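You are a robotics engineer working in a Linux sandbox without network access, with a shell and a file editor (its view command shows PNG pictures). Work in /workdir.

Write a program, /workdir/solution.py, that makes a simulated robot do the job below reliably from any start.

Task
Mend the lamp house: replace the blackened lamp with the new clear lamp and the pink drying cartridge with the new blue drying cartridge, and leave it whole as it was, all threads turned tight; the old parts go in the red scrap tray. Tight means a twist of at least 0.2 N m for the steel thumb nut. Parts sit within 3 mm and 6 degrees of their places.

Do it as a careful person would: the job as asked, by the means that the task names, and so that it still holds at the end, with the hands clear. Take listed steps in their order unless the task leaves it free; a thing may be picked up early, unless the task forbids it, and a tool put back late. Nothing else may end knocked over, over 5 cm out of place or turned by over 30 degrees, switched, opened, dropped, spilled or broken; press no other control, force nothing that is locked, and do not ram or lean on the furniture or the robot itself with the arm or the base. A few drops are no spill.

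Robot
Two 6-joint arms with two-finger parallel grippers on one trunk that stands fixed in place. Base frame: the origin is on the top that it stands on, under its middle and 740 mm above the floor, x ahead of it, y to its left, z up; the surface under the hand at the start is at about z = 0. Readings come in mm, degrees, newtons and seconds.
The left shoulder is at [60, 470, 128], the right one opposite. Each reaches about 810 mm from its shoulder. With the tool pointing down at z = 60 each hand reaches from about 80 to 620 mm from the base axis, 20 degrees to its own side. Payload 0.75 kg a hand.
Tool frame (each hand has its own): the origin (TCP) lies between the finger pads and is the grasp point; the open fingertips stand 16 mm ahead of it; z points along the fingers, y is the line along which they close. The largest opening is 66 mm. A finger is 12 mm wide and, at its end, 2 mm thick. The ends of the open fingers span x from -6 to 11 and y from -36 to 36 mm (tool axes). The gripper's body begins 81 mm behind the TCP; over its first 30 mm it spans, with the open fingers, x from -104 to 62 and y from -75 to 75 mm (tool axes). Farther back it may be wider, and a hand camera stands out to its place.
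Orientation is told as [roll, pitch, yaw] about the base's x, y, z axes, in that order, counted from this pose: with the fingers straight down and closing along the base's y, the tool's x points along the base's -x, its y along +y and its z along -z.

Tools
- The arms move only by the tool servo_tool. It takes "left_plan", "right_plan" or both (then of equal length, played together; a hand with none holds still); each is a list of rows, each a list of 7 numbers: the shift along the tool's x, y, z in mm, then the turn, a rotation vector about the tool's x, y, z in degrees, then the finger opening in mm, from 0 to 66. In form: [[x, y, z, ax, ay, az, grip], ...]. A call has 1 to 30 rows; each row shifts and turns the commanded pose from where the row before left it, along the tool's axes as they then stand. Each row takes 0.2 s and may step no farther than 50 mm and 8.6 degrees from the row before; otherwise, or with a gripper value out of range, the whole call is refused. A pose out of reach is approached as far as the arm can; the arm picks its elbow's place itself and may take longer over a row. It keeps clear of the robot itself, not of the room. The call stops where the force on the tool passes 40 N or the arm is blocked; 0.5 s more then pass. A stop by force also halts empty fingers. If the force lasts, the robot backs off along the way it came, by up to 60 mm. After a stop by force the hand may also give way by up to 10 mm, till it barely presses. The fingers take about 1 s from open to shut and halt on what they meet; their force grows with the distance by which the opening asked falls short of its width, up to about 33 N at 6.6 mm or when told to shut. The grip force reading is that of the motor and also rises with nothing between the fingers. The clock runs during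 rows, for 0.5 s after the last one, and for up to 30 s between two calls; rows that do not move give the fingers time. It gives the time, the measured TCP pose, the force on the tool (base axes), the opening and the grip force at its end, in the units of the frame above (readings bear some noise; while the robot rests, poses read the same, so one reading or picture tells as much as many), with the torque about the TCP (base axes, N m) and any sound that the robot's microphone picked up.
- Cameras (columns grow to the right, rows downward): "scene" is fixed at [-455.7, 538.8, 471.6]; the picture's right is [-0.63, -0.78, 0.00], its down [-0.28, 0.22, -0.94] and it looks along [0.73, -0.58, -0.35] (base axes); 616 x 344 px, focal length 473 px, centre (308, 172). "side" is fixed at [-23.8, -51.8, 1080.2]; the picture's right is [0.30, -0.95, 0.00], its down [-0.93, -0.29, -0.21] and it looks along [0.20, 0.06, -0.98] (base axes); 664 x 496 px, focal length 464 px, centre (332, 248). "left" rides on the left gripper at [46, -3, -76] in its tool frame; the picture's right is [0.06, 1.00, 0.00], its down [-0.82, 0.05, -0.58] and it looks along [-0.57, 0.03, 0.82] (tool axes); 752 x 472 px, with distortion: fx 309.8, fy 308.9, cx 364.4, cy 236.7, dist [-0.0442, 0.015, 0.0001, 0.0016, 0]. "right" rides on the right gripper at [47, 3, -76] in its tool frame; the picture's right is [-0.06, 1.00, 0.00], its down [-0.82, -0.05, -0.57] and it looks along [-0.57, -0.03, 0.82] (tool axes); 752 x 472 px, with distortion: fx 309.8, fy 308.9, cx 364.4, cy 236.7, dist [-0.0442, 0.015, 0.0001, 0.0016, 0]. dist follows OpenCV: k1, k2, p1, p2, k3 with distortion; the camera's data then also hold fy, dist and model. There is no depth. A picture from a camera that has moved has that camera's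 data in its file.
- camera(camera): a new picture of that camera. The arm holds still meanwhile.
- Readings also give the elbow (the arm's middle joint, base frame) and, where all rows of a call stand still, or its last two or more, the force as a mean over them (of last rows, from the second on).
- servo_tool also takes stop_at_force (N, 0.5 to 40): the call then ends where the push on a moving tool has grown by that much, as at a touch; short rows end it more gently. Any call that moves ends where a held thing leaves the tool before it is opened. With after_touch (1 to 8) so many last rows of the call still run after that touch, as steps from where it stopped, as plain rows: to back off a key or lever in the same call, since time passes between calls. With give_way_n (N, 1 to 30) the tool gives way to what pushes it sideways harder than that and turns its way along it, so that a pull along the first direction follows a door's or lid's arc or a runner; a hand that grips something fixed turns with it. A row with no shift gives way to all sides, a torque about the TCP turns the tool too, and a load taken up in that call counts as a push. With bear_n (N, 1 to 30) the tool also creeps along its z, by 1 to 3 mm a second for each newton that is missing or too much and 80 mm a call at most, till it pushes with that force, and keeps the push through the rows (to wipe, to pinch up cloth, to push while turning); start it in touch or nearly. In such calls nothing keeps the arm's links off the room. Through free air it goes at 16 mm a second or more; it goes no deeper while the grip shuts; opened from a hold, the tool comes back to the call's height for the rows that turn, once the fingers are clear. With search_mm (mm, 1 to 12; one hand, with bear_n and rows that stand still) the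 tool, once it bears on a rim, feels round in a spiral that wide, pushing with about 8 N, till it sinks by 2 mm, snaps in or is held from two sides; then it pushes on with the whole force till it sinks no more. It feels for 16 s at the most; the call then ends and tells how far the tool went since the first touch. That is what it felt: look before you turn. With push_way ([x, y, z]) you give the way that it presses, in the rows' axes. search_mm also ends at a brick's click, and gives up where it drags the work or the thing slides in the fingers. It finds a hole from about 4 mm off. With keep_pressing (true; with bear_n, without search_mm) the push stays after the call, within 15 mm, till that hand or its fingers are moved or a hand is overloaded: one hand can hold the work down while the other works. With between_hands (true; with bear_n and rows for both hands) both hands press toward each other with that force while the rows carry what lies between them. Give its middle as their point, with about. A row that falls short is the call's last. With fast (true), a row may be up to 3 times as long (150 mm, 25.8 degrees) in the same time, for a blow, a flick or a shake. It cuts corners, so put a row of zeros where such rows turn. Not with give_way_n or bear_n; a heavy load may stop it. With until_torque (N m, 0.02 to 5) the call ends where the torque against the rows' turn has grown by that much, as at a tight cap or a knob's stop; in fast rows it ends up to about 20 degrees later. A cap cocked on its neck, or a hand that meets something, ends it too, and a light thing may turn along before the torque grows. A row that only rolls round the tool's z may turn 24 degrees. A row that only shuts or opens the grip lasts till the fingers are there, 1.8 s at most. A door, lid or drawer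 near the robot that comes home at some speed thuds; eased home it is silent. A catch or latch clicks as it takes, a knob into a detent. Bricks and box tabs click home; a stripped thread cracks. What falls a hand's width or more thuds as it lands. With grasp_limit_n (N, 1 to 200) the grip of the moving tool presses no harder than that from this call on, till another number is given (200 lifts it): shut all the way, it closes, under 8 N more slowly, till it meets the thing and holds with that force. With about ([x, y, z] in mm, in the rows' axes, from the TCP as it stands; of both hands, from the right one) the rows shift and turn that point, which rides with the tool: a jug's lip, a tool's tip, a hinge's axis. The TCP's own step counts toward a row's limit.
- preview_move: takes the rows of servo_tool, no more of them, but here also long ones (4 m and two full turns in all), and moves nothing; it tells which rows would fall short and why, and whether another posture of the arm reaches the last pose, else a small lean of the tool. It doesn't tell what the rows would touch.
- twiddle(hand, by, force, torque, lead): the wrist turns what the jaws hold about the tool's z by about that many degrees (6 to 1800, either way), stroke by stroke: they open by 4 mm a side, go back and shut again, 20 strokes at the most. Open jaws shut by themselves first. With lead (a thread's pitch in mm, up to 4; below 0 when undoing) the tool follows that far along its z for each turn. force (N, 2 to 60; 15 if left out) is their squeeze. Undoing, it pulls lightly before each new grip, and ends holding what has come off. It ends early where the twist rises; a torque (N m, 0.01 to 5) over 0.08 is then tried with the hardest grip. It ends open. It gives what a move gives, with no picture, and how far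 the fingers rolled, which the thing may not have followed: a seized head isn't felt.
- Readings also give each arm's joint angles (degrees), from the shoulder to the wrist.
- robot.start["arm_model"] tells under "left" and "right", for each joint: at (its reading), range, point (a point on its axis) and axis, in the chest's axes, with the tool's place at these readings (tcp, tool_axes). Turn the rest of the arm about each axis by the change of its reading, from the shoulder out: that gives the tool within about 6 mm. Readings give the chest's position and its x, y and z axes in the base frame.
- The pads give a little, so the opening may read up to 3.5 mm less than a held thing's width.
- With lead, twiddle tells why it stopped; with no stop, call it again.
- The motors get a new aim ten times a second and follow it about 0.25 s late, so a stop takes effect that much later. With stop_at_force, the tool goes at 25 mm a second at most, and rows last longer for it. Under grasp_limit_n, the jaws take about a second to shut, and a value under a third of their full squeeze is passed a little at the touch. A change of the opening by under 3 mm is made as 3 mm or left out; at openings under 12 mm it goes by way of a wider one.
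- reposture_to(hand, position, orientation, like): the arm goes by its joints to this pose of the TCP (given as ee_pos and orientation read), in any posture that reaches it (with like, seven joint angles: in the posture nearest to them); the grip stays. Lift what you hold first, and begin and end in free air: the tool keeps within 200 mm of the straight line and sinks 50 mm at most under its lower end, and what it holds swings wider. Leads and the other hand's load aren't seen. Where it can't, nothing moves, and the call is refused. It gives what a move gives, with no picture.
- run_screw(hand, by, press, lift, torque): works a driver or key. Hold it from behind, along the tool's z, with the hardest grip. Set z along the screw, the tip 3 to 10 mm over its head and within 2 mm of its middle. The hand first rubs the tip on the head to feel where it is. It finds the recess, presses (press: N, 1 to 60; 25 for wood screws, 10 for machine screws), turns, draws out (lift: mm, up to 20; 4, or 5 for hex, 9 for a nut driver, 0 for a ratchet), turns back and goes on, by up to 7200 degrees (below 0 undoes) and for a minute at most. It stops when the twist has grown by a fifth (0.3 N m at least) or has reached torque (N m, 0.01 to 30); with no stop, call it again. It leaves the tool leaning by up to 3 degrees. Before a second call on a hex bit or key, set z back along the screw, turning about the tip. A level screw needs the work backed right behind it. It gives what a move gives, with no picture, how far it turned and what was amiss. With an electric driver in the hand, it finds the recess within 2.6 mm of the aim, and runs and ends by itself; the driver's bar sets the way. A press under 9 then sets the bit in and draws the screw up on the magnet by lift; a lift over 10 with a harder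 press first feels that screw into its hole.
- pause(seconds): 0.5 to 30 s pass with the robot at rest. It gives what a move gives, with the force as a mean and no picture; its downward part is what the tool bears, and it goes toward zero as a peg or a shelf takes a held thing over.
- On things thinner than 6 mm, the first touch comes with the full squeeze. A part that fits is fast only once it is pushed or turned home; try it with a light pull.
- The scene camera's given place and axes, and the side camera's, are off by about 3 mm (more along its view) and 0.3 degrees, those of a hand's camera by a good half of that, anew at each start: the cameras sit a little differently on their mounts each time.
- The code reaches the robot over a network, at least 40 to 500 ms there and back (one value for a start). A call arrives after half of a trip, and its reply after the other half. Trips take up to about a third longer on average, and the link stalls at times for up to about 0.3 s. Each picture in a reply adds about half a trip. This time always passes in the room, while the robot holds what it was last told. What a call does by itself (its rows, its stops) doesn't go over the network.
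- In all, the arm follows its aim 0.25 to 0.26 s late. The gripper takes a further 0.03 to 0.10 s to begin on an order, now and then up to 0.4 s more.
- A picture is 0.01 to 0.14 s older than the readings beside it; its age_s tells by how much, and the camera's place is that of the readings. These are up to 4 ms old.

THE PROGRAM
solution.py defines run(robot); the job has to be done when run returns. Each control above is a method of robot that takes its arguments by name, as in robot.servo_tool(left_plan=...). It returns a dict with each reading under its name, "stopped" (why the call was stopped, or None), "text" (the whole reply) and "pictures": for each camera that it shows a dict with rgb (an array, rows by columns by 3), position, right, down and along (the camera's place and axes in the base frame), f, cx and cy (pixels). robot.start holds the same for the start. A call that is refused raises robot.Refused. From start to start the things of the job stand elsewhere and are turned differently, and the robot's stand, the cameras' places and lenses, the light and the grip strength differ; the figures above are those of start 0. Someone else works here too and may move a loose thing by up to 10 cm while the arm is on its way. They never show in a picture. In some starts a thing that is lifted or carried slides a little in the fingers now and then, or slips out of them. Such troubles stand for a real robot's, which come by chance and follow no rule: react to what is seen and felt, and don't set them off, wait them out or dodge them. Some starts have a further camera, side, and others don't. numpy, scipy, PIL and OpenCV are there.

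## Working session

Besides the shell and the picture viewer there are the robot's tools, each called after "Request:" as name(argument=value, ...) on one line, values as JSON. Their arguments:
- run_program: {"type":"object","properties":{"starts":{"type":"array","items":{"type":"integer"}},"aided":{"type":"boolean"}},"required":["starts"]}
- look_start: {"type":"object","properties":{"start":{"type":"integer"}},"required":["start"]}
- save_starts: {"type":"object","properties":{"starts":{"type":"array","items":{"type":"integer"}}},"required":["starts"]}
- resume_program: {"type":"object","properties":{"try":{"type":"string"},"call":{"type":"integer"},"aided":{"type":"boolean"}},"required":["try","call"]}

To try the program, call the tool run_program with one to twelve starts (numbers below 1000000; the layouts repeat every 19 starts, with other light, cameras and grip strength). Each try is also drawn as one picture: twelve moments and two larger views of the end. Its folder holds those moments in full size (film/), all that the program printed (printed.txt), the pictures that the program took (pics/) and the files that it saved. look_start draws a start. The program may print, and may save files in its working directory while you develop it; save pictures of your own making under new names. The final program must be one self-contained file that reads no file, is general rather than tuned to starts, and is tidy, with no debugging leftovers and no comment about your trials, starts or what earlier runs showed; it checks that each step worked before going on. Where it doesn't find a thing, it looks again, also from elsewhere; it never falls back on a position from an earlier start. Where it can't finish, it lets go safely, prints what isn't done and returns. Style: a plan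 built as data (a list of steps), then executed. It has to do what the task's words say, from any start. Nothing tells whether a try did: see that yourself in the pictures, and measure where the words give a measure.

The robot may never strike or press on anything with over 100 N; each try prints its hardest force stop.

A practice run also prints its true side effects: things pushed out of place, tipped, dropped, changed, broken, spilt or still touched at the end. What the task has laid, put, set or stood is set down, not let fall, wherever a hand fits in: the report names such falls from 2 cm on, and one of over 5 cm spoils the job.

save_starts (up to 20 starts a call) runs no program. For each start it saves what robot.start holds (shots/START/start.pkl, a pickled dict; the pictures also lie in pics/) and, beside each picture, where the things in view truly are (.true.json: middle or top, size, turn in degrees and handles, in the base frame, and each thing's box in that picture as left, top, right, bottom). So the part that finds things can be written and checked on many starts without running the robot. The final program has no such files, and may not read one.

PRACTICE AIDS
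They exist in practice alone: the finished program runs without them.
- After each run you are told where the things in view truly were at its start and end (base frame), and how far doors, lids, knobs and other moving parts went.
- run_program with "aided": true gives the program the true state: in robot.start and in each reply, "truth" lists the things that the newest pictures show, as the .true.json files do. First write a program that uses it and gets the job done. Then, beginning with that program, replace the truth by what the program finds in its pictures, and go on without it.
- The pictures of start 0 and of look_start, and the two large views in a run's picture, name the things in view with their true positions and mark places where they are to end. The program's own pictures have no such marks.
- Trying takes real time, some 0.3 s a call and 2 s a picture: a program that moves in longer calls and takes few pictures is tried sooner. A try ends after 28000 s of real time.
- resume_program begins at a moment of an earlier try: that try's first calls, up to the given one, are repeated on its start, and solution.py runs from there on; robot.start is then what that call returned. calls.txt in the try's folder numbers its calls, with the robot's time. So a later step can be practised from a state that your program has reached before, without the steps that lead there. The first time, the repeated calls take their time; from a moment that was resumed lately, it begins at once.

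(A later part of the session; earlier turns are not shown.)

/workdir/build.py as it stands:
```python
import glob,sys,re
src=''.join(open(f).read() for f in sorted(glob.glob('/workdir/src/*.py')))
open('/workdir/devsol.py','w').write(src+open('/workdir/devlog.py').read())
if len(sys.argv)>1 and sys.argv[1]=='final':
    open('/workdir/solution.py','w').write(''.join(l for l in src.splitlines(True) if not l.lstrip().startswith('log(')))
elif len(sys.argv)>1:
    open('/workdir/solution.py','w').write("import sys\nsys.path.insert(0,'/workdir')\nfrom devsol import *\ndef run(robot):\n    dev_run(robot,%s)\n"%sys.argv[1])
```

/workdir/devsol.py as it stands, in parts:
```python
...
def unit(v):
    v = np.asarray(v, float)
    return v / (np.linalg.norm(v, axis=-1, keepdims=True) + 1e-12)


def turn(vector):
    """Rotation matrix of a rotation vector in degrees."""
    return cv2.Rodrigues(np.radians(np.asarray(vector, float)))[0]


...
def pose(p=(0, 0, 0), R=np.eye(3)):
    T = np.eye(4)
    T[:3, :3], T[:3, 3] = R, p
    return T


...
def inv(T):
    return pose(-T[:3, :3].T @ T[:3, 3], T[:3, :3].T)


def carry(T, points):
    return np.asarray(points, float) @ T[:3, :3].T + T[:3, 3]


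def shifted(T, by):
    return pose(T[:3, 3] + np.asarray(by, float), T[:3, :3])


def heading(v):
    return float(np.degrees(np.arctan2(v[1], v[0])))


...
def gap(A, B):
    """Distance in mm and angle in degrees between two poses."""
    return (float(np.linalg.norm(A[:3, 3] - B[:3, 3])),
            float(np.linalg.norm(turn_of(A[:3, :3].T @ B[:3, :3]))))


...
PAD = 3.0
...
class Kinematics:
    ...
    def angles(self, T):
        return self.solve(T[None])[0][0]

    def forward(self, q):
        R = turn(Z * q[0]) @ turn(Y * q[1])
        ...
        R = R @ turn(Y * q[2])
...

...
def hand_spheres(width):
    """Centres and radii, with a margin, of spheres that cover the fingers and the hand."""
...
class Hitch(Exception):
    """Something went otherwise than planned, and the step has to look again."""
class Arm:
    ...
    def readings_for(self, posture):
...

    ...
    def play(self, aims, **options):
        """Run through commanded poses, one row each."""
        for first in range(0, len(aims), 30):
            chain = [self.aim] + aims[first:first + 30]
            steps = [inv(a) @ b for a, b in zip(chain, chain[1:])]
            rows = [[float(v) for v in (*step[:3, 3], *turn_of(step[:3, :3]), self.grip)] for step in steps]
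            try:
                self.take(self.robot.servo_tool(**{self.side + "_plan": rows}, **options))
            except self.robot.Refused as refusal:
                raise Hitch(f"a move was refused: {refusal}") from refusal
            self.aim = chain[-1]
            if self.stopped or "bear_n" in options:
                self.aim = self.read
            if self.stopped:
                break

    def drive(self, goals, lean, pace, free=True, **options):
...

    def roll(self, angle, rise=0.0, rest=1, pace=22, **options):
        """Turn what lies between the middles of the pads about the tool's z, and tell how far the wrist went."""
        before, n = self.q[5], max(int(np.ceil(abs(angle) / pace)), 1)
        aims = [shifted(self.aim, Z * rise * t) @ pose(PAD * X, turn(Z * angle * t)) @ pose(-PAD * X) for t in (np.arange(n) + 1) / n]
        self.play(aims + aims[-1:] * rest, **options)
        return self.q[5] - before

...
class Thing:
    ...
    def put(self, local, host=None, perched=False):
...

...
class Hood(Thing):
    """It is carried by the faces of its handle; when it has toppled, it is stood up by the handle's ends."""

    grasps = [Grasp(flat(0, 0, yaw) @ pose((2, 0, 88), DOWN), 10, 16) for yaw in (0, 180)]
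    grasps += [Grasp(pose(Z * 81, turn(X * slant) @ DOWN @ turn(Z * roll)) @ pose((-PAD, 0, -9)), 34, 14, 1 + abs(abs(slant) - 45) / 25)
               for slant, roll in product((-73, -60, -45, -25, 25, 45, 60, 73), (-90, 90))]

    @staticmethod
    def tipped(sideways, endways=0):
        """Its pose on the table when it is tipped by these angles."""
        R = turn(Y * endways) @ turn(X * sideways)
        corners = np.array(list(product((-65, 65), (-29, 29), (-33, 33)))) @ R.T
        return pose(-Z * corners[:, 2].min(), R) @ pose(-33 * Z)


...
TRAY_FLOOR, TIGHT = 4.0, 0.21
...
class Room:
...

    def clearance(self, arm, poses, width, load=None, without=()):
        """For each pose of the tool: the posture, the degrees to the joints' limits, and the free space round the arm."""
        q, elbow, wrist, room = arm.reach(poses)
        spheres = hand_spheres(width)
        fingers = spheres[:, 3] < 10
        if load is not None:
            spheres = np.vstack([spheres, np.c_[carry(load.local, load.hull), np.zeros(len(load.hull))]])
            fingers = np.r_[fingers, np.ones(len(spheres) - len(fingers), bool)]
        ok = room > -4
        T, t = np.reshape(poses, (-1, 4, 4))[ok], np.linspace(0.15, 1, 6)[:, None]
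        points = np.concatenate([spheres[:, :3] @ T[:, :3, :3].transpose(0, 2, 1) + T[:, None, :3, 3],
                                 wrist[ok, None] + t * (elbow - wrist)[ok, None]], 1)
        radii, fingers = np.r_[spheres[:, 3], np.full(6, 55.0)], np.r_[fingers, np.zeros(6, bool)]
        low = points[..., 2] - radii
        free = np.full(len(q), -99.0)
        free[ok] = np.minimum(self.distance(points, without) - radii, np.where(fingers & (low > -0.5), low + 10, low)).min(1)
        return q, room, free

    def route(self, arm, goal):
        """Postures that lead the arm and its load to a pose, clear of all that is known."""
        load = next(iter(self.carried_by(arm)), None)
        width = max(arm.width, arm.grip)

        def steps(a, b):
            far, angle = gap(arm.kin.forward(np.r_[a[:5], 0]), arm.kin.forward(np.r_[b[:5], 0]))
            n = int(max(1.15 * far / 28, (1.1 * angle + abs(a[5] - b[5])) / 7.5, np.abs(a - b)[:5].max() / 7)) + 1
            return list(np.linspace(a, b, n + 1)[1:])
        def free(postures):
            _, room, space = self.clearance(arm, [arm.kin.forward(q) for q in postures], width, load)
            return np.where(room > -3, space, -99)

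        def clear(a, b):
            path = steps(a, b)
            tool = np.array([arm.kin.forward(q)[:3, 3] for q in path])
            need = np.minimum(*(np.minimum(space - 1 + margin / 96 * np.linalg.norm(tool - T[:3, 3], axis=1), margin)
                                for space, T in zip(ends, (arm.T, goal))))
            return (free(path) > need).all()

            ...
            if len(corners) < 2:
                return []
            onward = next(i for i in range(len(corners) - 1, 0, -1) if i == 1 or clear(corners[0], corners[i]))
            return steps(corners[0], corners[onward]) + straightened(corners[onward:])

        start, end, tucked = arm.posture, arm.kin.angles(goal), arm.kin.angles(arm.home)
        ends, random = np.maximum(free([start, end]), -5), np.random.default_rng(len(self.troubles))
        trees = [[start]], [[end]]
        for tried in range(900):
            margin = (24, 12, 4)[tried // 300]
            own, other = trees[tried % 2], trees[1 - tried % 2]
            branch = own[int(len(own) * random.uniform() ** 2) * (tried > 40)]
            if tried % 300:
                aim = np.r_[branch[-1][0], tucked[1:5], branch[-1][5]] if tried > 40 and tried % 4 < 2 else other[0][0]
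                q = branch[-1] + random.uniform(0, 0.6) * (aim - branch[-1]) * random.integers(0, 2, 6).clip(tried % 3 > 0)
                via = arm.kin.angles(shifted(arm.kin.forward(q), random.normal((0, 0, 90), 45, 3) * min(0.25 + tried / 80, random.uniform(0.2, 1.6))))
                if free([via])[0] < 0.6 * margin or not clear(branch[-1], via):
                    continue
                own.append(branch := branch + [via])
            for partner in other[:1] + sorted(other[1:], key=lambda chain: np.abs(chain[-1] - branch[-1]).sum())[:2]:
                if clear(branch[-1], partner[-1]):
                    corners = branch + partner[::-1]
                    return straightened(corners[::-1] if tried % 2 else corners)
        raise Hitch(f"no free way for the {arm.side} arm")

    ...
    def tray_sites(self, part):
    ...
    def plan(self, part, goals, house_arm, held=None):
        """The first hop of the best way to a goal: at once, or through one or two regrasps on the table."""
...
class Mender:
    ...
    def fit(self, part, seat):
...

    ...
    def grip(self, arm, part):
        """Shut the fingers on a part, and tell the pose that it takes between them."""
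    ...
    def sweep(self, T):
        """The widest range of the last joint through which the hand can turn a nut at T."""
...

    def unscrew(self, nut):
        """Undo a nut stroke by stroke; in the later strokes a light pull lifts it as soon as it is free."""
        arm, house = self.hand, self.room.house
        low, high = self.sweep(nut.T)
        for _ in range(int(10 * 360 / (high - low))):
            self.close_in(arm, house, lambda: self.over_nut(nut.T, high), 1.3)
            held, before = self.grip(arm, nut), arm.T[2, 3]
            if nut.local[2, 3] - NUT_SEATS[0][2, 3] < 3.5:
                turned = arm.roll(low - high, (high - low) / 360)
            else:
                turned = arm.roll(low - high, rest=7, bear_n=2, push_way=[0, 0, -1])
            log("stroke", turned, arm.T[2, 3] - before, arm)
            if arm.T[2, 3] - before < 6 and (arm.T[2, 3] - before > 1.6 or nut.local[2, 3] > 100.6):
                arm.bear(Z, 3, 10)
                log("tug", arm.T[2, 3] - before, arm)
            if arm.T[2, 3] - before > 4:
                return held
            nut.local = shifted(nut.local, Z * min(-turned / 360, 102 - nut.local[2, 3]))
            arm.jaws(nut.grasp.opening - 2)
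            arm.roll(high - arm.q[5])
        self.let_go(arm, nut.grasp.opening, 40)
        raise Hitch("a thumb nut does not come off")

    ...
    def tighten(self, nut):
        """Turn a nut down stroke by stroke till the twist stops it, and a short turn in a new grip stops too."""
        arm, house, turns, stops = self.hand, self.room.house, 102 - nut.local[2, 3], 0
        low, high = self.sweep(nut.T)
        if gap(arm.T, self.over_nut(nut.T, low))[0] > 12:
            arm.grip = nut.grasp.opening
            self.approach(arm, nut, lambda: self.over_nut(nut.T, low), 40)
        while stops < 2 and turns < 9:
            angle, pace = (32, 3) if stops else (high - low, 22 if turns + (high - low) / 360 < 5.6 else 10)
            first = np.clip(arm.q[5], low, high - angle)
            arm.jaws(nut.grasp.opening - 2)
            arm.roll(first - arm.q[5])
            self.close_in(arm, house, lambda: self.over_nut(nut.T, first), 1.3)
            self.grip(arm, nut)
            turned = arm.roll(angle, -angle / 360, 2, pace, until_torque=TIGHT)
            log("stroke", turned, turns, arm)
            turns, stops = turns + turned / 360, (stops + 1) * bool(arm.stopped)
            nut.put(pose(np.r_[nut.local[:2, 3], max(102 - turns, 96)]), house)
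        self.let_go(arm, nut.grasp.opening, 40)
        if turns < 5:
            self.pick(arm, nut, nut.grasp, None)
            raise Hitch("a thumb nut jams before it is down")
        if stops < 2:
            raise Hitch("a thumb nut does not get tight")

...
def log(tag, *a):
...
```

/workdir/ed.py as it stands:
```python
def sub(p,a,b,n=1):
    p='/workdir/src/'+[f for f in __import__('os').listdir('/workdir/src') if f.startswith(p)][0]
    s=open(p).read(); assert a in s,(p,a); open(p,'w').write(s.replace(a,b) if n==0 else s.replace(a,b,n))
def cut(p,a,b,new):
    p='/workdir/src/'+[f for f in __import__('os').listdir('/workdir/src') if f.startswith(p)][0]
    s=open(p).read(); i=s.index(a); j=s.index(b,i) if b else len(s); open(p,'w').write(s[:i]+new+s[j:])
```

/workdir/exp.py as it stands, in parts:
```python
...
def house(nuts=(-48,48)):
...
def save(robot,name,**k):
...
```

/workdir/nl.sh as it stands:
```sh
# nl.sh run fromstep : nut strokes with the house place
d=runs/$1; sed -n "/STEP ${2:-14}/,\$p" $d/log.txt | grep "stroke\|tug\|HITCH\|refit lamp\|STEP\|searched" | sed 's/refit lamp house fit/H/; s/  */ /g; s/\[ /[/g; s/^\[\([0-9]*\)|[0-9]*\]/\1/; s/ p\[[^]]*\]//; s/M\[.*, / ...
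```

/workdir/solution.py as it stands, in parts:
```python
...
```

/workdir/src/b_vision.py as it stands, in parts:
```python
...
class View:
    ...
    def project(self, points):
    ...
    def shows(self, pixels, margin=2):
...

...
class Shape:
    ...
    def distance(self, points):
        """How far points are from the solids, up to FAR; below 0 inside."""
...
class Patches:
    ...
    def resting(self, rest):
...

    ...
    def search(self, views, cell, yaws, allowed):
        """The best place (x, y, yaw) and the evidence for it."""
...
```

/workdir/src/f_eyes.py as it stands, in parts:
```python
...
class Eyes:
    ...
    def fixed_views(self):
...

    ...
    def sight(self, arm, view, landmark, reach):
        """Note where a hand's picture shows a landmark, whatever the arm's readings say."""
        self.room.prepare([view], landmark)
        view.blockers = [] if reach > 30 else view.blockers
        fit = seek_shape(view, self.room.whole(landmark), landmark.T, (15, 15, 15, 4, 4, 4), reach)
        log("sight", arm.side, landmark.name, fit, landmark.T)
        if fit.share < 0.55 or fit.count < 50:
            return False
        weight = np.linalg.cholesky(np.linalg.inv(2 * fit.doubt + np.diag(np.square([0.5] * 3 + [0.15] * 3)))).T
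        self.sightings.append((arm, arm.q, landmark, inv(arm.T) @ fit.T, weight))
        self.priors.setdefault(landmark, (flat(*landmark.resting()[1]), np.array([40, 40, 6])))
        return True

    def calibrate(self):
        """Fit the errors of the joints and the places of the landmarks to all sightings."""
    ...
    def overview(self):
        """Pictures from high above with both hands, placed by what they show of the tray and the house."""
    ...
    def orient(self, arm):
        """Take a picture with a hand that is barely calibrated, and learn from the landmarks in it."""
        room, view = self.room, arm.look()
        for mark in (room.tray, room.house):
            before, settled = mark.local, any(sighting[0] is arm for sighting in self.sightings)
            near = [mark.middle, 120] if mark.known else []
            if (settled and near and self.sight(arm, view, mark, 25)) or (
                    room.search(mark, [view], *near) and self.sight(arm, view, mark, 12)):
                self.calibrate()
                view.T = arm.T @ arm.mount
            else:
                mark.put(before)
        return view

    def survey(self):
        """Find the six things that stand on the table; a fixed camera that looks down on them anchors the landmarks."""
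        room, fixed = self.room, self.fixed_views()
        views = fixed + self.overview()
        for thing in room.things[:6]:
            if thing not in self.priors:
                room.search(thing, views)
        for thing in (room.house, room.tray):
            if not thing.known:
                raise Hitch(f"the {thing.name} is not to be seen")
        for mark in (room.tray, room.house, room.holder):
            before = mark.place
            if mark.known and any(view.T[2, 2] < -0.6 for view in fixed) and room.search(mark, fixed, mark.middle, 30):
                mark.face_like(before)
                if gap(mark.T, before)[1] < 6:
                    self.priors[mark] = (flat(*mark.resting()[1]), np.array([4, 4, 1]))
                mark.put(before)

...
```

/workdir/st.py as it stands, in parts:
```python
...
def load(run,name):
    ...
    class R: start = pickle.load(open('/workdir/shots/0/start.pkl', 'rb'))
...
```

```bash
cd /workdir && cat > /tmp/a.py <<'E'
import sys; sys.path.insert(0,'/workdir')
from st import *
job=load('050_start45','step9'); room=job.room; L=job.arms[0]; R=job.arms[1]
print(L.errors, R.errors)
part=room.old_lamp
hop=room.plan(part,room.tray_sites(part),job.hand)
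goal=hop.start@pose(-65*Z); L.grip=hop.grasp.opening
print('goal',goal[:3,3],goal[:3,2],goal[:3,1],'house',room.house.resting())
print('read for goal',L.kin.forward(L.readings_for(L.kin.angles(goal)))[:3,3])
path=room.route(L,goal)
for q in path[-8:]:
    T=L.kin.forward(q); _,r,f=room.clearance(L,[T],L.grip); sp=hand_spheres(L.grip); P=carry(T,sp[:,:3])
    d=room.house.shape.distance(carry(inv(room.house.T),P))-sp[:,3]
    print(T[:3,3],carry(inv(room.house.T),T[:3,3]),r,f,d.min(),sp[d.argmin()], q)
E
python3 /tmp/a.py; python3 -c "
from PIL import Image
a=Image.open('runs/050_start45/pics/287_left.png').crop((280,20,560,300)).resize((840,840),Image.LANCZOS); a.save('v/a.png')"; ls runs/051_start45/pics | grep png
```

```text
[-0.7  0.6 -0.3  2.4  0.2  1.9 -0.4  0. ] [-1.  -0.1 -0.2  3.   0.7  0.  -0.1  0. ]
 plan blackened lamp left g46 c0.7->[ 42. 279.  18.]T 5.68
goal [  43.6 -136.   111.5] [-0.3 -0.7 -0.7] [-0.9  0.4 -0. ] house (0, array([  30.5, -168.9,   67.9]))
read for goal [  48.2 -136.8  111.8]
[202.7 -44.8 177.6] [ 179.3 -113.2  178.9] [34.] [35.] 43.0 [   0.    0. -130.   47.] [-66.2  26.6  76.8 -31.2  48.2 -99.2]
[179.9 -62.7 169.5] [154.2 -98.8 170.8] [31.4] [35.] 43.0 [   0.    0. -130.   47.] [ -69.2   28.4   76.2  -32.6   45.6 -103.7]
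[156.  -79.1 161.1] [130.  -82.8 162.4] [28.7] [35.] 43.0 [   0.    0. -130.   47.] [ -72.2   30.3   75.7  -34.    43.  -108.2]
[131.  -93.9 152.4] [106.9 -65.2 153.7] [26.1] [35.] 43.0 [   0.    0. -130.   47.] [ -75.2   32.1   75.1  -35.4   40.3 -112.7]
[ 105.2 -107.1  143.4] [ 85.  -46.2 144.6] [23.4] [35.] 43.0 [   0.    0. -130.   47.] [ -78.3   34.    74.5  -36.8   37.7 -117.2]
[  78.5 -118.6  134. ] [ 64.3 -25.8 135.2] [20.8] [18.8] 18.76697646585028 [-1.4 20.4 15.   1.1] [ -81.3   35.8   74.   -38.2   35.  -121.8]
[  61.3 -127.8  122.9] [ 49.4 -13.3 124.1] [18.7] [9.8] 9.847829781028503 [-1.4 19.6 15.   1.1] [ -83.4   37.9   73.1  -38.5   33.  -123.9]
[  43.6 -136.   111.5] [ 35.2  -0.  112.7] [16.7] [8.4] 17.326844446145422 [-8.2 21.3 -4.   2.2] [ -85.4   39.9   72.2  -38.9   30.9 -126.1]
283_right.png
284_scene.png
285_side.png
287_side.png
289_side.png
291_side.png
292_left.png
294_side.png
295_left.png
296_scene.png
```

View /workdir/v/a.png

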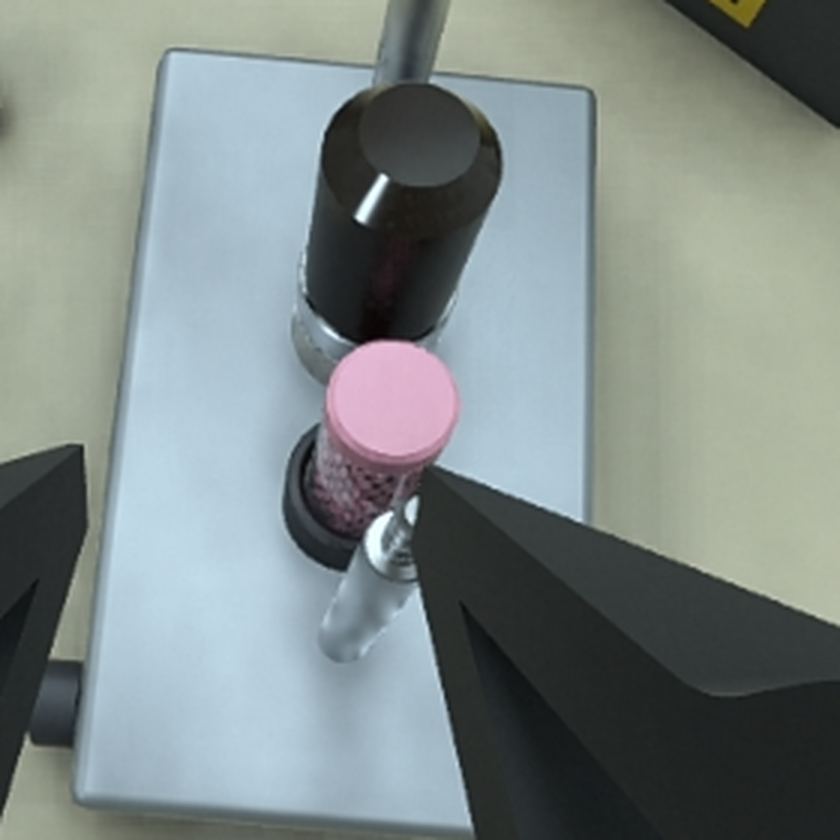

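```bash
cd /workdir && bash nl.sh 050_start58 5 | sed -n '1,32p'; grep -n "refit lamp house" runs/050_start58/log.txt | awk -F'@' '{print $2}' | tr -d '[]' | awk '{printf "%d,%d ", $1,$2}'; echo; bash nl.sh 050_start58 14;  sed -n '495,515p' runs/050_start58/log.txt | cut -c1-170
```

```text
52 STEP 5 take off a thumb nut cpu 118 wall 921 
67 stroke -329.58 1.16 w24.8 F[3. -3.2 1.6] M-0.1]  @[189.7 114.8 -0.2]
75 stroke -329.21 0.88 w24.8 F[3.4 -3.7 1. ] M-0.11]  @[189.7 114.7 -0.2]
87 stroke -329.44 0.99 w24.5 F[3.5 -1.6 0.1] M-0.11]  @[192. 117.2 -0. ]
100 stroke -329.24 0.61 w24.5 F[2.7 -2.5 1. ] M-0.14]  @[194.2 119.4 -0.1]
121 stroke -329.33 1.00 w24.2 F[1.9 -2.7 -4.8] M-0.03]  @[196.8 122.2 0.2]
134 stroke -329.43 1.13 w24.2 F[2.9 -5.4 -6.6] M-0.05]  @[197.8 124.8 0.1]
149 stroke -329.75 11.16 w24.2 F[0.3 -0.9 -4.7] M-0.06]  @[199.6 127.4 0.2]
162 STEP 6 take off a thumb nut cpu 127 wall 1228 
174 stroke -329.27 0.54 w24.2 F[0. -3.1 5.6] M-0.13]  @[201.5 130.1 0.2]
181 stroke -329.20 1.07 w24.2 F[2.6 -5.6 -1.8] M-0.11]  @[201.6 130.3 0.3]
188 stroke -328.91 0.96 w24.2 F[1.4 -4. 0.1] M-0.15]  @[201.6 130.3 0.2]
198 stroke -328.91 1.39 w24.8 F[2.7 -6.4 0.6] M-0.15]  @[201.3 130.7 0.2]
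206 stroke -329.16 1.14 w24.8 F[0.9 -3.5 -1.9] M-0.12]  @[201.3 130.7 0. ]
219 stroke -329.20 1.34 w24.8 F[2.5 -5.4 -3.7] M-0.09]  @[200.7 132.6 -0. ]
230 stroke -329.22 9.37 w24.8 F[0.8 -0.6 -3.2] M-0.05]  @[200.6 134.8 0.3]
243 STEP 7 take off the hood cpu 134 wall 1430 
266 STEP 8 tell the lamp from the cartridge cpu 139 wall 1484 @[199.8 136.5 0.1]
268 STEP 9 put the blackened lamp in the tray cpu 140 wall 1488 
302 STEP 10 fit the clear lamp cpu 144 wall 1568 @[199.7 136.6 0.2]
355 STEP 11 put the pink cartridge in the tray cpu 155 wall 1694 @[199.9 136.3 0.4]
415 STEP 12 fit the blue cartridge cpu 166 wall 1826 @[200.3 136.7 0.4]
495 STEP 13 put on the hood cpu 182 wall 2016 @[200. 136.3 0.7]
526 STEP 14 put on and tighten a thumb nut cpu 185 wall 2094 @[200.1 136.9 -0.5]
562 first stroke 328.41 -1.31 w24.2 F[0.9 -2.2 2.8] M0.13]  @[199.9 136. 0.3]
563 tug 0.00 w24.2 F[0. -2. -5.] M0.08]  
572 stroke 329.26 0.91 w24.2 F[0.5 2.4 5.6] M0.09]  @[199.5 135.5 0.5]
579 stroke 329.30 1.83 w24.2 F[-0.6 -2.1 0.8] M0.07]  @[199.7 135.2 0.5]
588 stroke 329.64 2.74 w24.8 F[-0.4 -1.6 1.1] M0.14]  @[199.6 136. 0.5]
595 stroke 329.22 3.66 w24.8 F[0.8 -0.8 0.2] M0.09]  @[199.7 135.9 0.8]
606 stroke 329.74 4.57 w24.8 F[0.4 -6.4 0.6] M0.13]  @[199.1 136.5 0.8]
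613 stroke 221.22 5.49 w24.2 F[-0.2 1.9 0. ] M-0.34]  @[199.1 137.1 0.7]
189,114 189,114 189,114 189,114 191,117 192,117 194,119 194,119 196,122 196,122 198,124 197,124 199,127 199,127 201,130 201,130 201,130 201,130 201,130 201,130 201,130 200,132 200,132 200,134 200,134 199,137 199,136 199,136 200,136 200,136 198,136 199,136 199,137 199,136 199,136 199,137 200,136 199,136 199,137 200,136 200,136 199,136 200,136 200,136 199,136 199,136 200,136 198,133 200,135 200,136 199,136 199,135 199,135 200,136 199,135 199,136 199,135 199,135 199,136 199,135 199,136 199,136 199,137 199,137 199,137 198,138 198,137 198,137 199,137 199,137 200,140 200,140 202,143 202,143 203,144 203,144 204,146 204,146 206,148 206,148 206,149 206,149 207,149 206,149 207,148 206,148 207,148 205,147 
526 STEP 14 put on and tighten a thumb nut cpu 185 wall 2094 
562 first stroke 328.41 -1.31 w24.2 F[0.9 -2.2 2.8] M0.13]  @[199.9 136. 0.3]
563 tug 0.00 w24.2 F[0. -2. -5.] M0.08]  
572 stroke 329.26 0.91 w24.2 F[0.5 2.4 5.6] M0.09]  @[199.5 135.5 0.5]
579 stroke 329.30 1.83 w24.2 F[-0.6 -2.1 0.8] M0.07]  @[199.7 135.2 0.5]
588 stroke 329.64 2.74 w24.8 F[-0.4 -1.6 1.1] M0.14]  @[199.6 136. 0.5]
595 stroke 329.22 3.66 w24.8 F[0.8 -0.8 0.2] M0.09]  @[199.7 135.9 0.8]
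606 stroke 329.74 4.57 w24.8 F[0.4 -6.4 0.6] M0.13]  @[199.1 136.5 0.8]
613 stroke 221.22 5.49 w24.2 F[-0.2 1.9 0. ] M-0.34]  @[199.1 137.1 0.7]
619 stroke 2.30 6.10 w24.5 F[0.5 0.5 -0.2] M-0.32]  @[199.3 137. 0.5]
621 STEP 15 put on and tighten a thumb nut cpu 193 wall 2405 
644 first stroke 328.54 -1.66 w24.5 F[0.6 -3.5 4.7] M0.1]  @[198.6 137.1 -0.1]
645 tug -0.10 w24.5 F[-0.7 -1. -6.8] M0.08]  
656 stroke 329.49 0.91 w24.5 F[2.4 -0.5 1.3] M0.13]  @[199.3 137.5 -0.2]
665 stroke 329.55 1.83 w24.5 F[0.4 -2. 3.6] M0.1]  @[200.9 140.3 -0.2]
676 stroke 329.35 2.74 w24.5 F[1.8 -2.7 1.6] M0.12]  @[202.9 143.7 -0.1]
683 stroke 329.69 3.66 w24.5 F[0.5 1.7 3.9] M0.1]  @[203.3 144.6 -0. ]
691 stroke 329.58 4.57 w24.8 F[2.1 -2.5 2.9] M0.02]  @[203.5 144.1 0.1]
702 stroke 277.51 5.49 w24.8 F[-0.4 1.6 -1. ] M-0.36]  @[204.2 146.2 0.1]
718 stroke 2.50 6.26 w24.8 F[-0.9 1.5 -0.4] M-0.33]  @[206.3 148.6 0.2]
720 STEP 16 put the lamp house back cpu 201 wall 2719 
748 STEP 17 take the hands clear cpu 204 wall 2840 @[205.4 147.7 -0.3]
[720|770] STEP 16 put the lamp house back cpu 201 wall 2719
[722|776] refit lamp house fit 0.83/349 [ 0.6  0.9 -0.7] [ 0.  -0.4 -0.3] @[206.9 149.4  -0.7]
[722|776] approach 47.79 35.00
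[724|778] refit lamp house fit 0.72/279 [ 0.  -0.4 -0.6] [-0.  -0.4 -0. ] @[206.9 149.   -0.6]
[729|783] refit lamp house fit 0.65/214 [ 0.3  0.1 -1. ] [-0.1 -0.5  0. ] @[207.2 149.1  -1. ]
[729|783] miss [-0.1  0.1  0.2]
[730|783] grip lamp house 9.30
[731|783] slid p[206.3 120.6 125.6] w12.1 F[ 6.9 20.3 10.2] M[1.06, 0.03, -0.47] 
[735|790] refit lamp house fit 0.74/271 [-1.5 20.3 -0.5] [ 0.1 -0.1 -1. ] @[206.1 149.3  -0.5]
[737|792] refit lamp house fit 0.83/351 [ 1.1 -0.3 -0.8] [ 0.1 -0.5  0.3] @[207.1 148.9  -0.8]
[737|792] approach 47.80 35.00
[739|794] refit lamp house fit 0.72/281 [-0.6 -0.2 -0.2] [ 0.  -0.2 -0.1] @[206.6 148.7  -0.2]
[742|797] refit lamp house fit 0.65/217 [ 0.8 -0.1 -0.6] [-0.2 -0.6  0. ] @[207.3 148.5  -0.6]
[742|797] miss [ 0.6  0.3 -0.6]
[743|797] grip lamp house 9.30
[744|797] slid p[205.5 120.  124.7] w12.1 F[ 6.2 21.8 12. ] M[0.78, 0.03, -0.33] 
[748|803] refit lamp house fit 0.70/286 [-1.  16.  -0.3] [-0.7 -0.  -0.9] @[205.4 147.7  -0.3]
[748|803] STEP 17 take the hands clear cpu 204 wall 2840
```

```bash
cd /workdir && cat > hc.py <<'E'
from st import *
for d in sorted(g for p in sys.argv[1:] for g in glob.glob('runs/%s_*'%p)):
    def H(k):
        f=sorted(glob.glob(d+'/state_*_%s.pkl'%k))
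        if not f: return None
        j=pickle.load(open(f[0],'rb'))[2]; return j.room.house.T,j.hand.side[0] if j.hand else ''
    try: Ts=[H(k) for k in ('step5','step6','step7','step14','step15','step16','end')]
    except Exception as e: print(d,e); continue
    if any(T is None for T in Ts): continue
    out=[]
    for T,_ in Ts[1:]:
        D=inv(Ts[0][0])@T; out.append('%3.0f/%3.0f'%(np.hypot(*D[:2,3]),(heading(D[:3,0])+90)%180-90))
    print(d[5:],'L%d'%(int(d.split('start')[1])%19),Ts[0][1],Ts[0][0][:2,3].round(),' '.join(out))
E
python3 hc.py 041 044 050
```

```text
041_start11 L11 r [ 405. -118.]   0/ -0   1/ -0   2/  1   2/  1   2/  1  63/  1
041_start12 L12 l [166. 123.]   9/ -6  13/ -4  15/ -4  18/ -4  26/-10  26/-10
041_start14 L14 l [ 80. 191.]   4/  3   9/  4   9/  4  13/  1  18/  7  18/  7
041_start15 L15 l [159.  43.]   0/ -0   1/ -0   1/ -0   2/ -0   3/ -0   3/ -0
041_start16 L16 l [145.  55.]   1/ -0   2/  0   4/  1   6/  1   7/  1   7/  1
041_start17 L17 l [150.  54.]   2/ -1   4/  0   2/  0   5/  3   7/ -0   7/ -0
041_start7 L7 r [  22. -166.]   1/  0   1/ -0   4/ -1   4/ -1   6/ -4   6/ -4
044_start39 L1 l [191. 114.]  15/ 10  16/ 11  16/ 11  15/ 10  27/ 17  29/ 14
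044_start40 L2 l [133. 194.]   2/ -1   1/ -1   3/ -1   4/ -1   4/ -2   4/ -2
044_start41 L3 l [177.  70.]   1/ -0   2/ -1   5/  1   5/  0   6/  0   6/  0
044_start42 L4 l [177.  65.]  10/ -7  15/ -2  15/ -2  17/ -1  24/ -7  24/ -7
044_start43 L5 l [171. 100.]  10/ -7  18/ -6  20/-10  22/ -8  30/-16  33/-13
044_start44 L6 r [124.  13.]   1/ -0   1/ -0   1/ -1   1/  1   1/ -0   1/ -0
044_start47 L9 l [223. 108.]   8/ -5  13/ -3  18/ -5  18/ -5  29/-15  29/-15
044_start51 L13 l [160.   4.]   1/  0   6/ -1   5/ -2   8/ -2   7/ -2   7/ -2
044_start56 L18 l [135. 199.]   2/  0   4/  1   6/  2   7/  2  11/  5  11/  5
044_start57 L0 l [140. 170.]   4/ -2   4/ -2  11/ -2  12/ -2  14/ -3  14/ -3
050_start45 L7 r [  22. -167.]   1/  0   7/ -5  69/ -6  68/ -5  68/ -7  68/ -7
050_start50 L12 l [165. 123.]   8/ -5  10/ -3  12/ -2  12/ -1  16/ -3  16/ -3
050_start53 L15 l [158.  44.]   1/ -0   1/ -0   1/ -0   1/ -0   1/ -0   1/ -0
050_start54 L16 l [146.  56.]   1/ -0   2/  0   1/  2   2/  2   2/  2   2/  2
050_start58 L1 l [190. 115.]  16/ 12  22/ 11  24/ 10  24/  9  37/ 19  36/ 18
```

View /workdir/runs/050_start65/film.png

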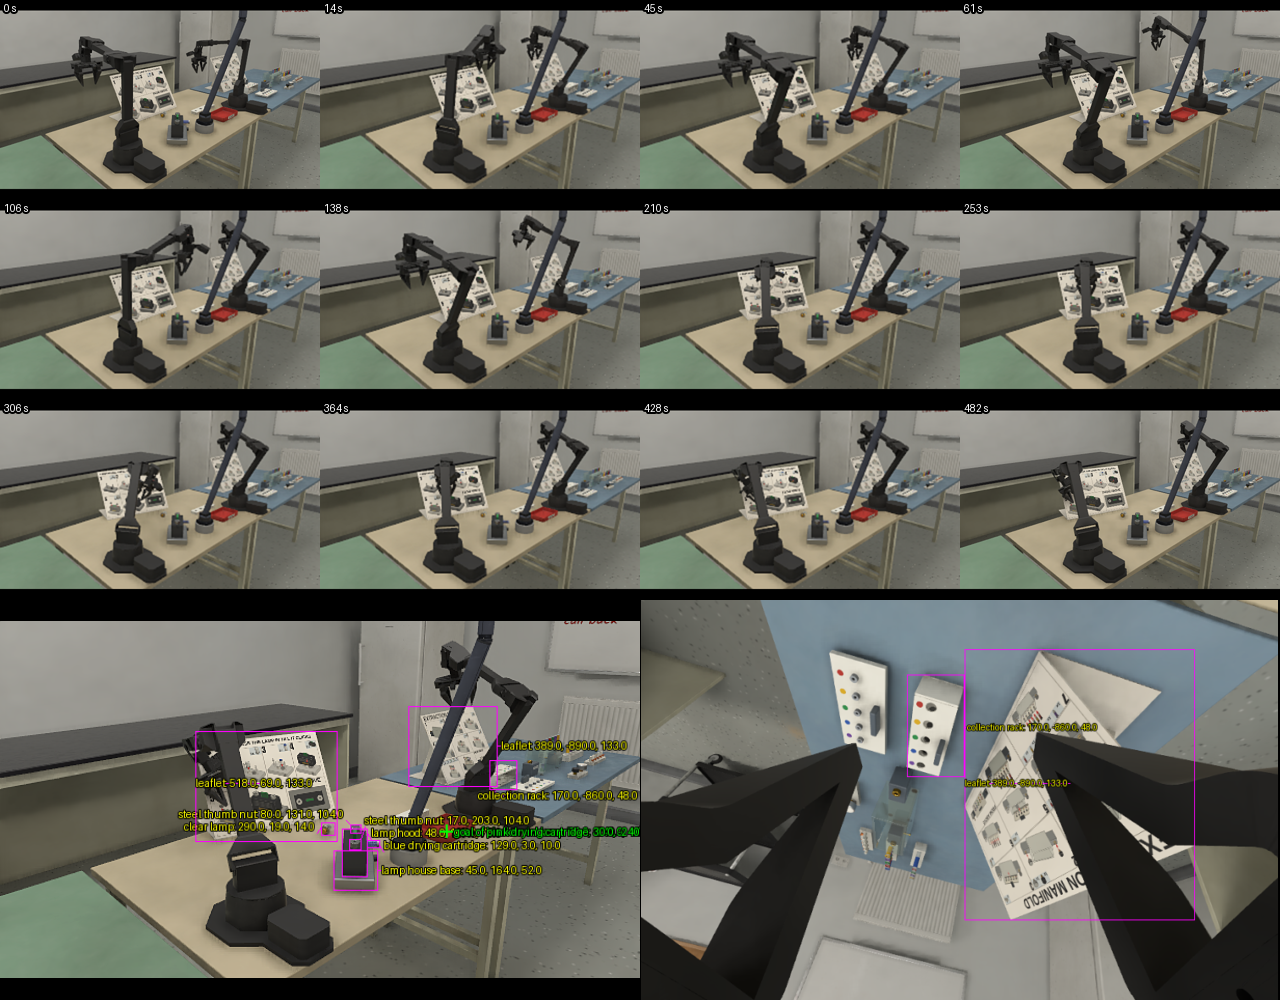

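```bash
cd /workdir && python3 - <<'E'
from ed import *
# group-wise clearance
sub('e','''    def clearance(self, arm, poses, width, load=None, without=()):
        """For each pose of the tool: the posture, the degrees to the joints' limits, and the free space round the arm."""
''','''    def spaces(self, arm, poses, width, load=None, without=()):
        """For each pose of the tool: the posture, the degrees to the joints' limits, and the free space
        round the fingers with their load and round the rest of the arm."""
''')
cut('e','''        free = np.full(len(q), -99.0)
''','''    def route(self''','''        space = np.minimum(self.distance(points, without) - radii, np.where(fingers & (low > -0.5), low + 10, low))
        free = np.full((len(q), 2), -99.0)
        free[ok] = np.c_[space[:, fingers].min(1), space[:, ~fingers].min(1)]
        return q, room, free

    def clearance(self, *arguments, **options):
        q, room, free = self.spaces(*arguments, **options)
        return q, room, free.min(1)

''')
sub('e','''            _, room, space = self.clearance(arm, [arm.kin.forward(q) for q in postures], width, load)
            return np.where(room > -3, space, -99)''','''            _, room, space = self.spaces(arm, [arm.kin.forward(q) for q in postures], width, load)
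            return np.where(room[:, None] > -3, space, -99)''')
sub('e','''            tool = np.array([arm.kin.forward(q)[:3, 3] for q in path])
            need = np.minimum(*(np.minimum(space - 1 + margin / 96 * np.linalg.norm(tool - T[:3, 3], axis=1), margin)''','''            tool = np.array([arm.kin.forward(q)[:3, 3] for q in path])[:, None]
            need = np.minimum(*(np.minimum(space - 1 + margin / 96 * np.linalg.norm(tool - T[:3, 3], axis=2), margin)''')
sub('e','''        for tried in range(900):
            margin = (24, 12, 4)[tried // 300]
''','''        for tried in range(1200):
            margin = np.array([(24, 24), (24, 8), (14, 4), (4, 4)][tried // 300])
''')
sub('e','''if free([via])[0] < 0.6 * margin or not clear''','''if (free([via]) < 0.6 * margin).any() or not clear''')
sub('e','''                    corners = branch + partner[::-1]
''','''                    corners = branch + partner[::-1]
                    log("route", arm.side, tried, ends.ravel()) if tried > 100 else 0
''')
# caught hand
sub('c','''            if self.stopped:
                raise Hitch(f"the {self.side} arm was stopped: {self.stopped}")
''','''            short = gap(self.read, self.kin.forward(goals[-1]))[0]
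            log("short", short, self.force) if short > 7 else 0
            if short > 14 and np.linalg.norm(self.force) > 20:
                self.stopped = self.stopped or "it is blocked"
            if self.stopped:
                raise Hitch(f"the {self.side} arm was stopped: {self.stopped}")
''')
# steering
cut('c','''    def roll(self''','''        self.play(aims + aims[-1:] * rest''','''    def roll(self, angle, rise=0.0, rest=1, pace=22, lean=0 * Z, **options):
        """Turn what lies between the middles of the pads about the tool's z, leaning aside on the way,
        and tell how far the wrist went."""
        before, n = self.q[5], max(int(np.ceil(abs(angle) / pace)), 1)
        aims = [shifted(self.aim, Z * rise * t + lean * min(1, 4 * t, 6 * (1 - t)))
                @ pose(PAD * X, turn(Z * angle * t)) @ pose(-PAD * X) for t in (np.arange(n) + 1) / n]
''')
sub('g','''    def unscrew(self, nut):''','''    @staticmethod
    def against_creep(nut, home):
        """The strokes make the lamp house creep, so they lean back toward where the nut was."""
        way = (home - nut.middle) * (1, 1, 0)
        return unit(way) * min(1.5 * np.linalg.norm(way), 10)

    def unscrew(self, nut):''')
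sub('g','''        arm, house = self.hand, self.room.house
        low, high = self.sweep(nut.T)
        for _ in range(int(10''','''        arm, house, home = self.hand, self.room.house, nut.middle
        low, high = self.sweep(nut.T)
        for _ in range(int(10''')
sub('g','''            held, before = self.grip(arm, nut), arm.T[2, 3]
''','''            held, before, lean = self.grip(arm, nut), arm.T[2, 3], self.against_creep(nut, home)
''')
sub('g','arm.roll(low - high, (high - low) / 360)','arm.roll(low - high, (high - low) / 360, lean=lean)')
sub('g','arm.roll(low - high, rest=7, bear_n=2','arm.roll(low - high, rest=7, lean=lean, bear_n=2')
sub('g','''        low, high = self.sweep(nut.T)
        if gap(arm.T, self.over_nut''','''        (low, high), home = self.sweep(nut.T), nut.middle
        if gap(arm.T, self.over_nut''')
sub('g','''arm.roll(angle, -angle / 360, 2, pace, until_torque=TIGHT)''','''arm.roll(angle, -angle / 360, 2, pace, self.against_creep(nut, home) * (pace > 10), until_torque=TIGHT)''')
E
python3 build.py "stop=7,state='/workdir/runs/050_start58/state_52_step5.pkl'"
```

```text
(no output)
```

Request:
resume_program(try="runs/050_start58", call=52, aided=true)

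```text
start 58: the program ran to its end; ended at 611 s after 216 calls; force stops 0; side effects: none; picture: runs/052_start58/film.png
truly, at the start (base frame, mm): lamp house base middle [185.0, 109.0, 52.0], turned -24.0 degrees; lamp hood middle [188.0, 114.0, 75.0], turned -24.0 degrees; blue drying cartridge middle [63.0, -77.0, 10.0], turned -68.0 degrees; clear lamp middle [159.0, -95.0, 14.0], turned 153.0 degrees; steel thumb nut middle [144.0, 133.0, 104.0], turned -24.0 degrees; steel thumb nut middle [231.0, 95.0, 104.0], turned -24.0 degrees; lamp scrap top [80.0, -240.0, 4.0], turned -90.0 degrees; leaflet middle [437.0, -71.0, 133.0], turned -88.0 degrees; spares holder middle [230.0, -240.0, 10.0], turned -90.0 degrees; red scrap tray middle [80.0, -240.0, 15.0], turned -90.0 degrees
truly, at the end (base frame, mm): lamp house base middle [189.0, 117.0, 52.0], turned -20.0 degrees; lamp hood middle [190.0, 121.0, 75.0], turned -20.0 degrees; blue drying cartridge middle [63.0, -77.0, 10.0], turned -68.0 degrees; clear lamp middle [159.0, -95.0, 14.0], turned 153.0 degrees; steel thumb nut middle [266.0, 239.0, 9.0], turned -1.0 degrees; steel thumb nut middle [177.0, 269.0, 9.0], turned -45.0 degrees; lamp scrap top [80.0, -240.0, 4.0], turned -90.0 degrees; leaflet middle [437.0, -71.0, 133.0], turned -88.0 degrees; spares holder middle [230.0, -240.0, 10.0], turned -90.0 degrees; red scrap tray middle [80.0, -240.0, 15.0], turned -90.0 degrees
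take off a thumb nut: a move was refused: row 1 steps farther than a row can; nothing moved
take off a thumb nut: a move was refused: row 1 steps farther than a row can; nothing moved
take off a thumb nut: a move was refused: row 1 steps farther than a row can; nothing moved
take off a thumb nut: a move was refused: row 2 steps farther than a row can; nothing moved
calls 264 wall 474 cpu 37
```

```bash
cd /workdir && bash nl.sh 052_start58 5; grep "short\|route" runs/052_start58/log.txt
```

```text
52 STEP 5 take off a thumb nut cpu 0 wall 0 
66 stroke -329.45 0.87 w24.8 F[2.9 -4.6 -1.1] M-0.13]  @[189.2 114.7 0. ]
73 stroke -329.29 1.15 w24.8 F[1.4 0.2 -1. ] M-0.1]  @[189.8 115. -0.4]
80 stroke -329.31 0.89 w24.8 F[4. -5.9 0. ] M-0.09]  @[190. 115.1 0.1]
89 HITCH a move was refused: row 1 steps farther than a row can; nothing moved @[190.3 115.8 -0.1]
101 stroke -329.48 0.56 w24.8 F[2. -3.5 6.3] M-0.1]  @[190.7 115.6 0.1]
108 stroke -329.40 1.25 w24.5 F[4.6 -5.7 -3.6] M-0.11]  @[190.5 115.8 -0.2]
122 HITCH a move was refused: row 1 steps farther than a row can; nothing moved @[191.5 117.8 0. ]
135 stroke -329.32 1.22 w24.5 F[4.8 -4.4 -3.6] M-0.09]  @[191.7 117.5 -0.1]
150 HITCH a move was refused: row 1 steps farther than a row can; nothing moved @[192.9 120.6 -0.3]
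163 stroke -329.51 9.85 w24.2 F[1.6 -0.6 -3.8] M-0.08]  @[192.9 120.3 -0.1]
176 STEP 6 take off a thumb nut cpu 25 wall 306 
186 stroke -329.45 0.59 w24.5 F[1.7 -4.6 6. ] M-0.11]  @[193.3 120.1 0.9]
193 stroke -329.42 1.08 w24.5 F[1.5 -4.7 -0.4] M-0.08]  @[193.5 120.3 0.6]
199 stroke -329.10 0.97 w24.2 F[2.4 -5.5 2.7] M-0.09]  @[193.1 119.9 0.9]
207 stroke -329.11 1.05 w24.2 F[-1.6 0.4 4.2] M-0.13]  @[193.1 120.2 1. ]
215 stroke -329.50 1.14 w24.2 F[2.4 -4.9 -3.1] M-0.07]  @[193.4 120. 1. ]
228 stroke -329.69 1.43 w24.2 F[2.2 -8.6 -5.6] M-0.1]  @[192.9 120.9 1. ]
240 HITCH a move was refused: row 2 steps farther than a row can; nothing moved @[193.1 121.6 1. ]
251 stroke -329.35 7.81 w24.2 F[0. -0.8 -4.3] M-0.03]  @[193.2 121.8 1. ]
[57|076] short 8.58 [-2.1  5.8 -1.8]
```

```bash
cd /workdir && python3 - <<'E'
from ed import *
cut('c','''        aims = [shifted(self.aim, Z * rise * t + lean''','''        return self.q[5] - before''','''        aims = [shifted(self.aim, Z * rise * t + lean) @ pose(PAD * X, turn(Z * angle * t)) @ pose(-PAD * X)
                for t in np.arange(not lean.any(), n + 1) / n]
        self.play(aims + [shifted(aims[-1], -lean)] * rest, **options)
''')
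# survey
sub('f','''        if fit.share < 0.55 or fit.count < 50:
            return False
''','''        if fit.share < 0.55 or fit.count < 50 or gap(fit.T, landmark.T)[1] > 14:
            return False
''')
cut('f','''        for mark in (room.tray, room.house):
            before, settled''','''    def survey(self):''','''        for mark in (room.tray, room.house):
            if mark in self.priors:
                seen = self.sight(arm, view, mark, 30 if any(sighting[0] is arm for sighting in self.sightings) else 70)
            else:
                seen = (room.search(mark, [view]) and view.shows(view.project(carry(mark.T, mark.hull))).mean() > 0.75
                        and self.sight(arm, view, mark, 12))
            if seen:
                self.calibrate()
                view.T = arm.T @ arm.mount
            elif mark not in self.priors:
                mark.put(None)
        return view

''')
sub('f','''        room, fixed = self.room, self.fixed_views()
        views = fixed + self.overview()
''','''        room, fixed = self.room, self.fixed_views()
        self.sightings, self.priors = [], {}
        for thing in room.things[:6]:
            thing.put(None)
        views = fixed + self.overview()
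''')
E
python3 build.py "stop=4"; sed -n '/def survey/,/def tune/p' src/f_eyes.py
```

```text
    def survey(self):
        """Find the six things that stand on the table; a fixed camera that looks down on them anchors the landmarks."""
        room, fixed = self.room, self.fixed_views()
        self.sightings, self.priors = [], {}
        for thing in room.things[:6]:
            thing.put(None)
        views = fixed + self.overview()
        for thing in room.things[:6]:
            if thing not in self.priors:
                room.search(thing, views)
        for thing in (room.house, room.tray):
            if not thing.known:
                raise Hitch(f"the {thing.name} is not to be seen")
        for mark in (room.tray, room.house, room.holder):
            before = mark.place
            if mark.known and any(view.T[2, 2] < -0.6 for view in fixed) and room.search(mark, fixed, mark.middle, 30):
                mark.face_like(before)
                if gap(mark.T, before)[1] < 6:
                    self.priors[mark] = (flat(*mark.resting()[1]), np.array([4, 4, 1]))
                mark.put(before)

    def tune(self, arm):
```

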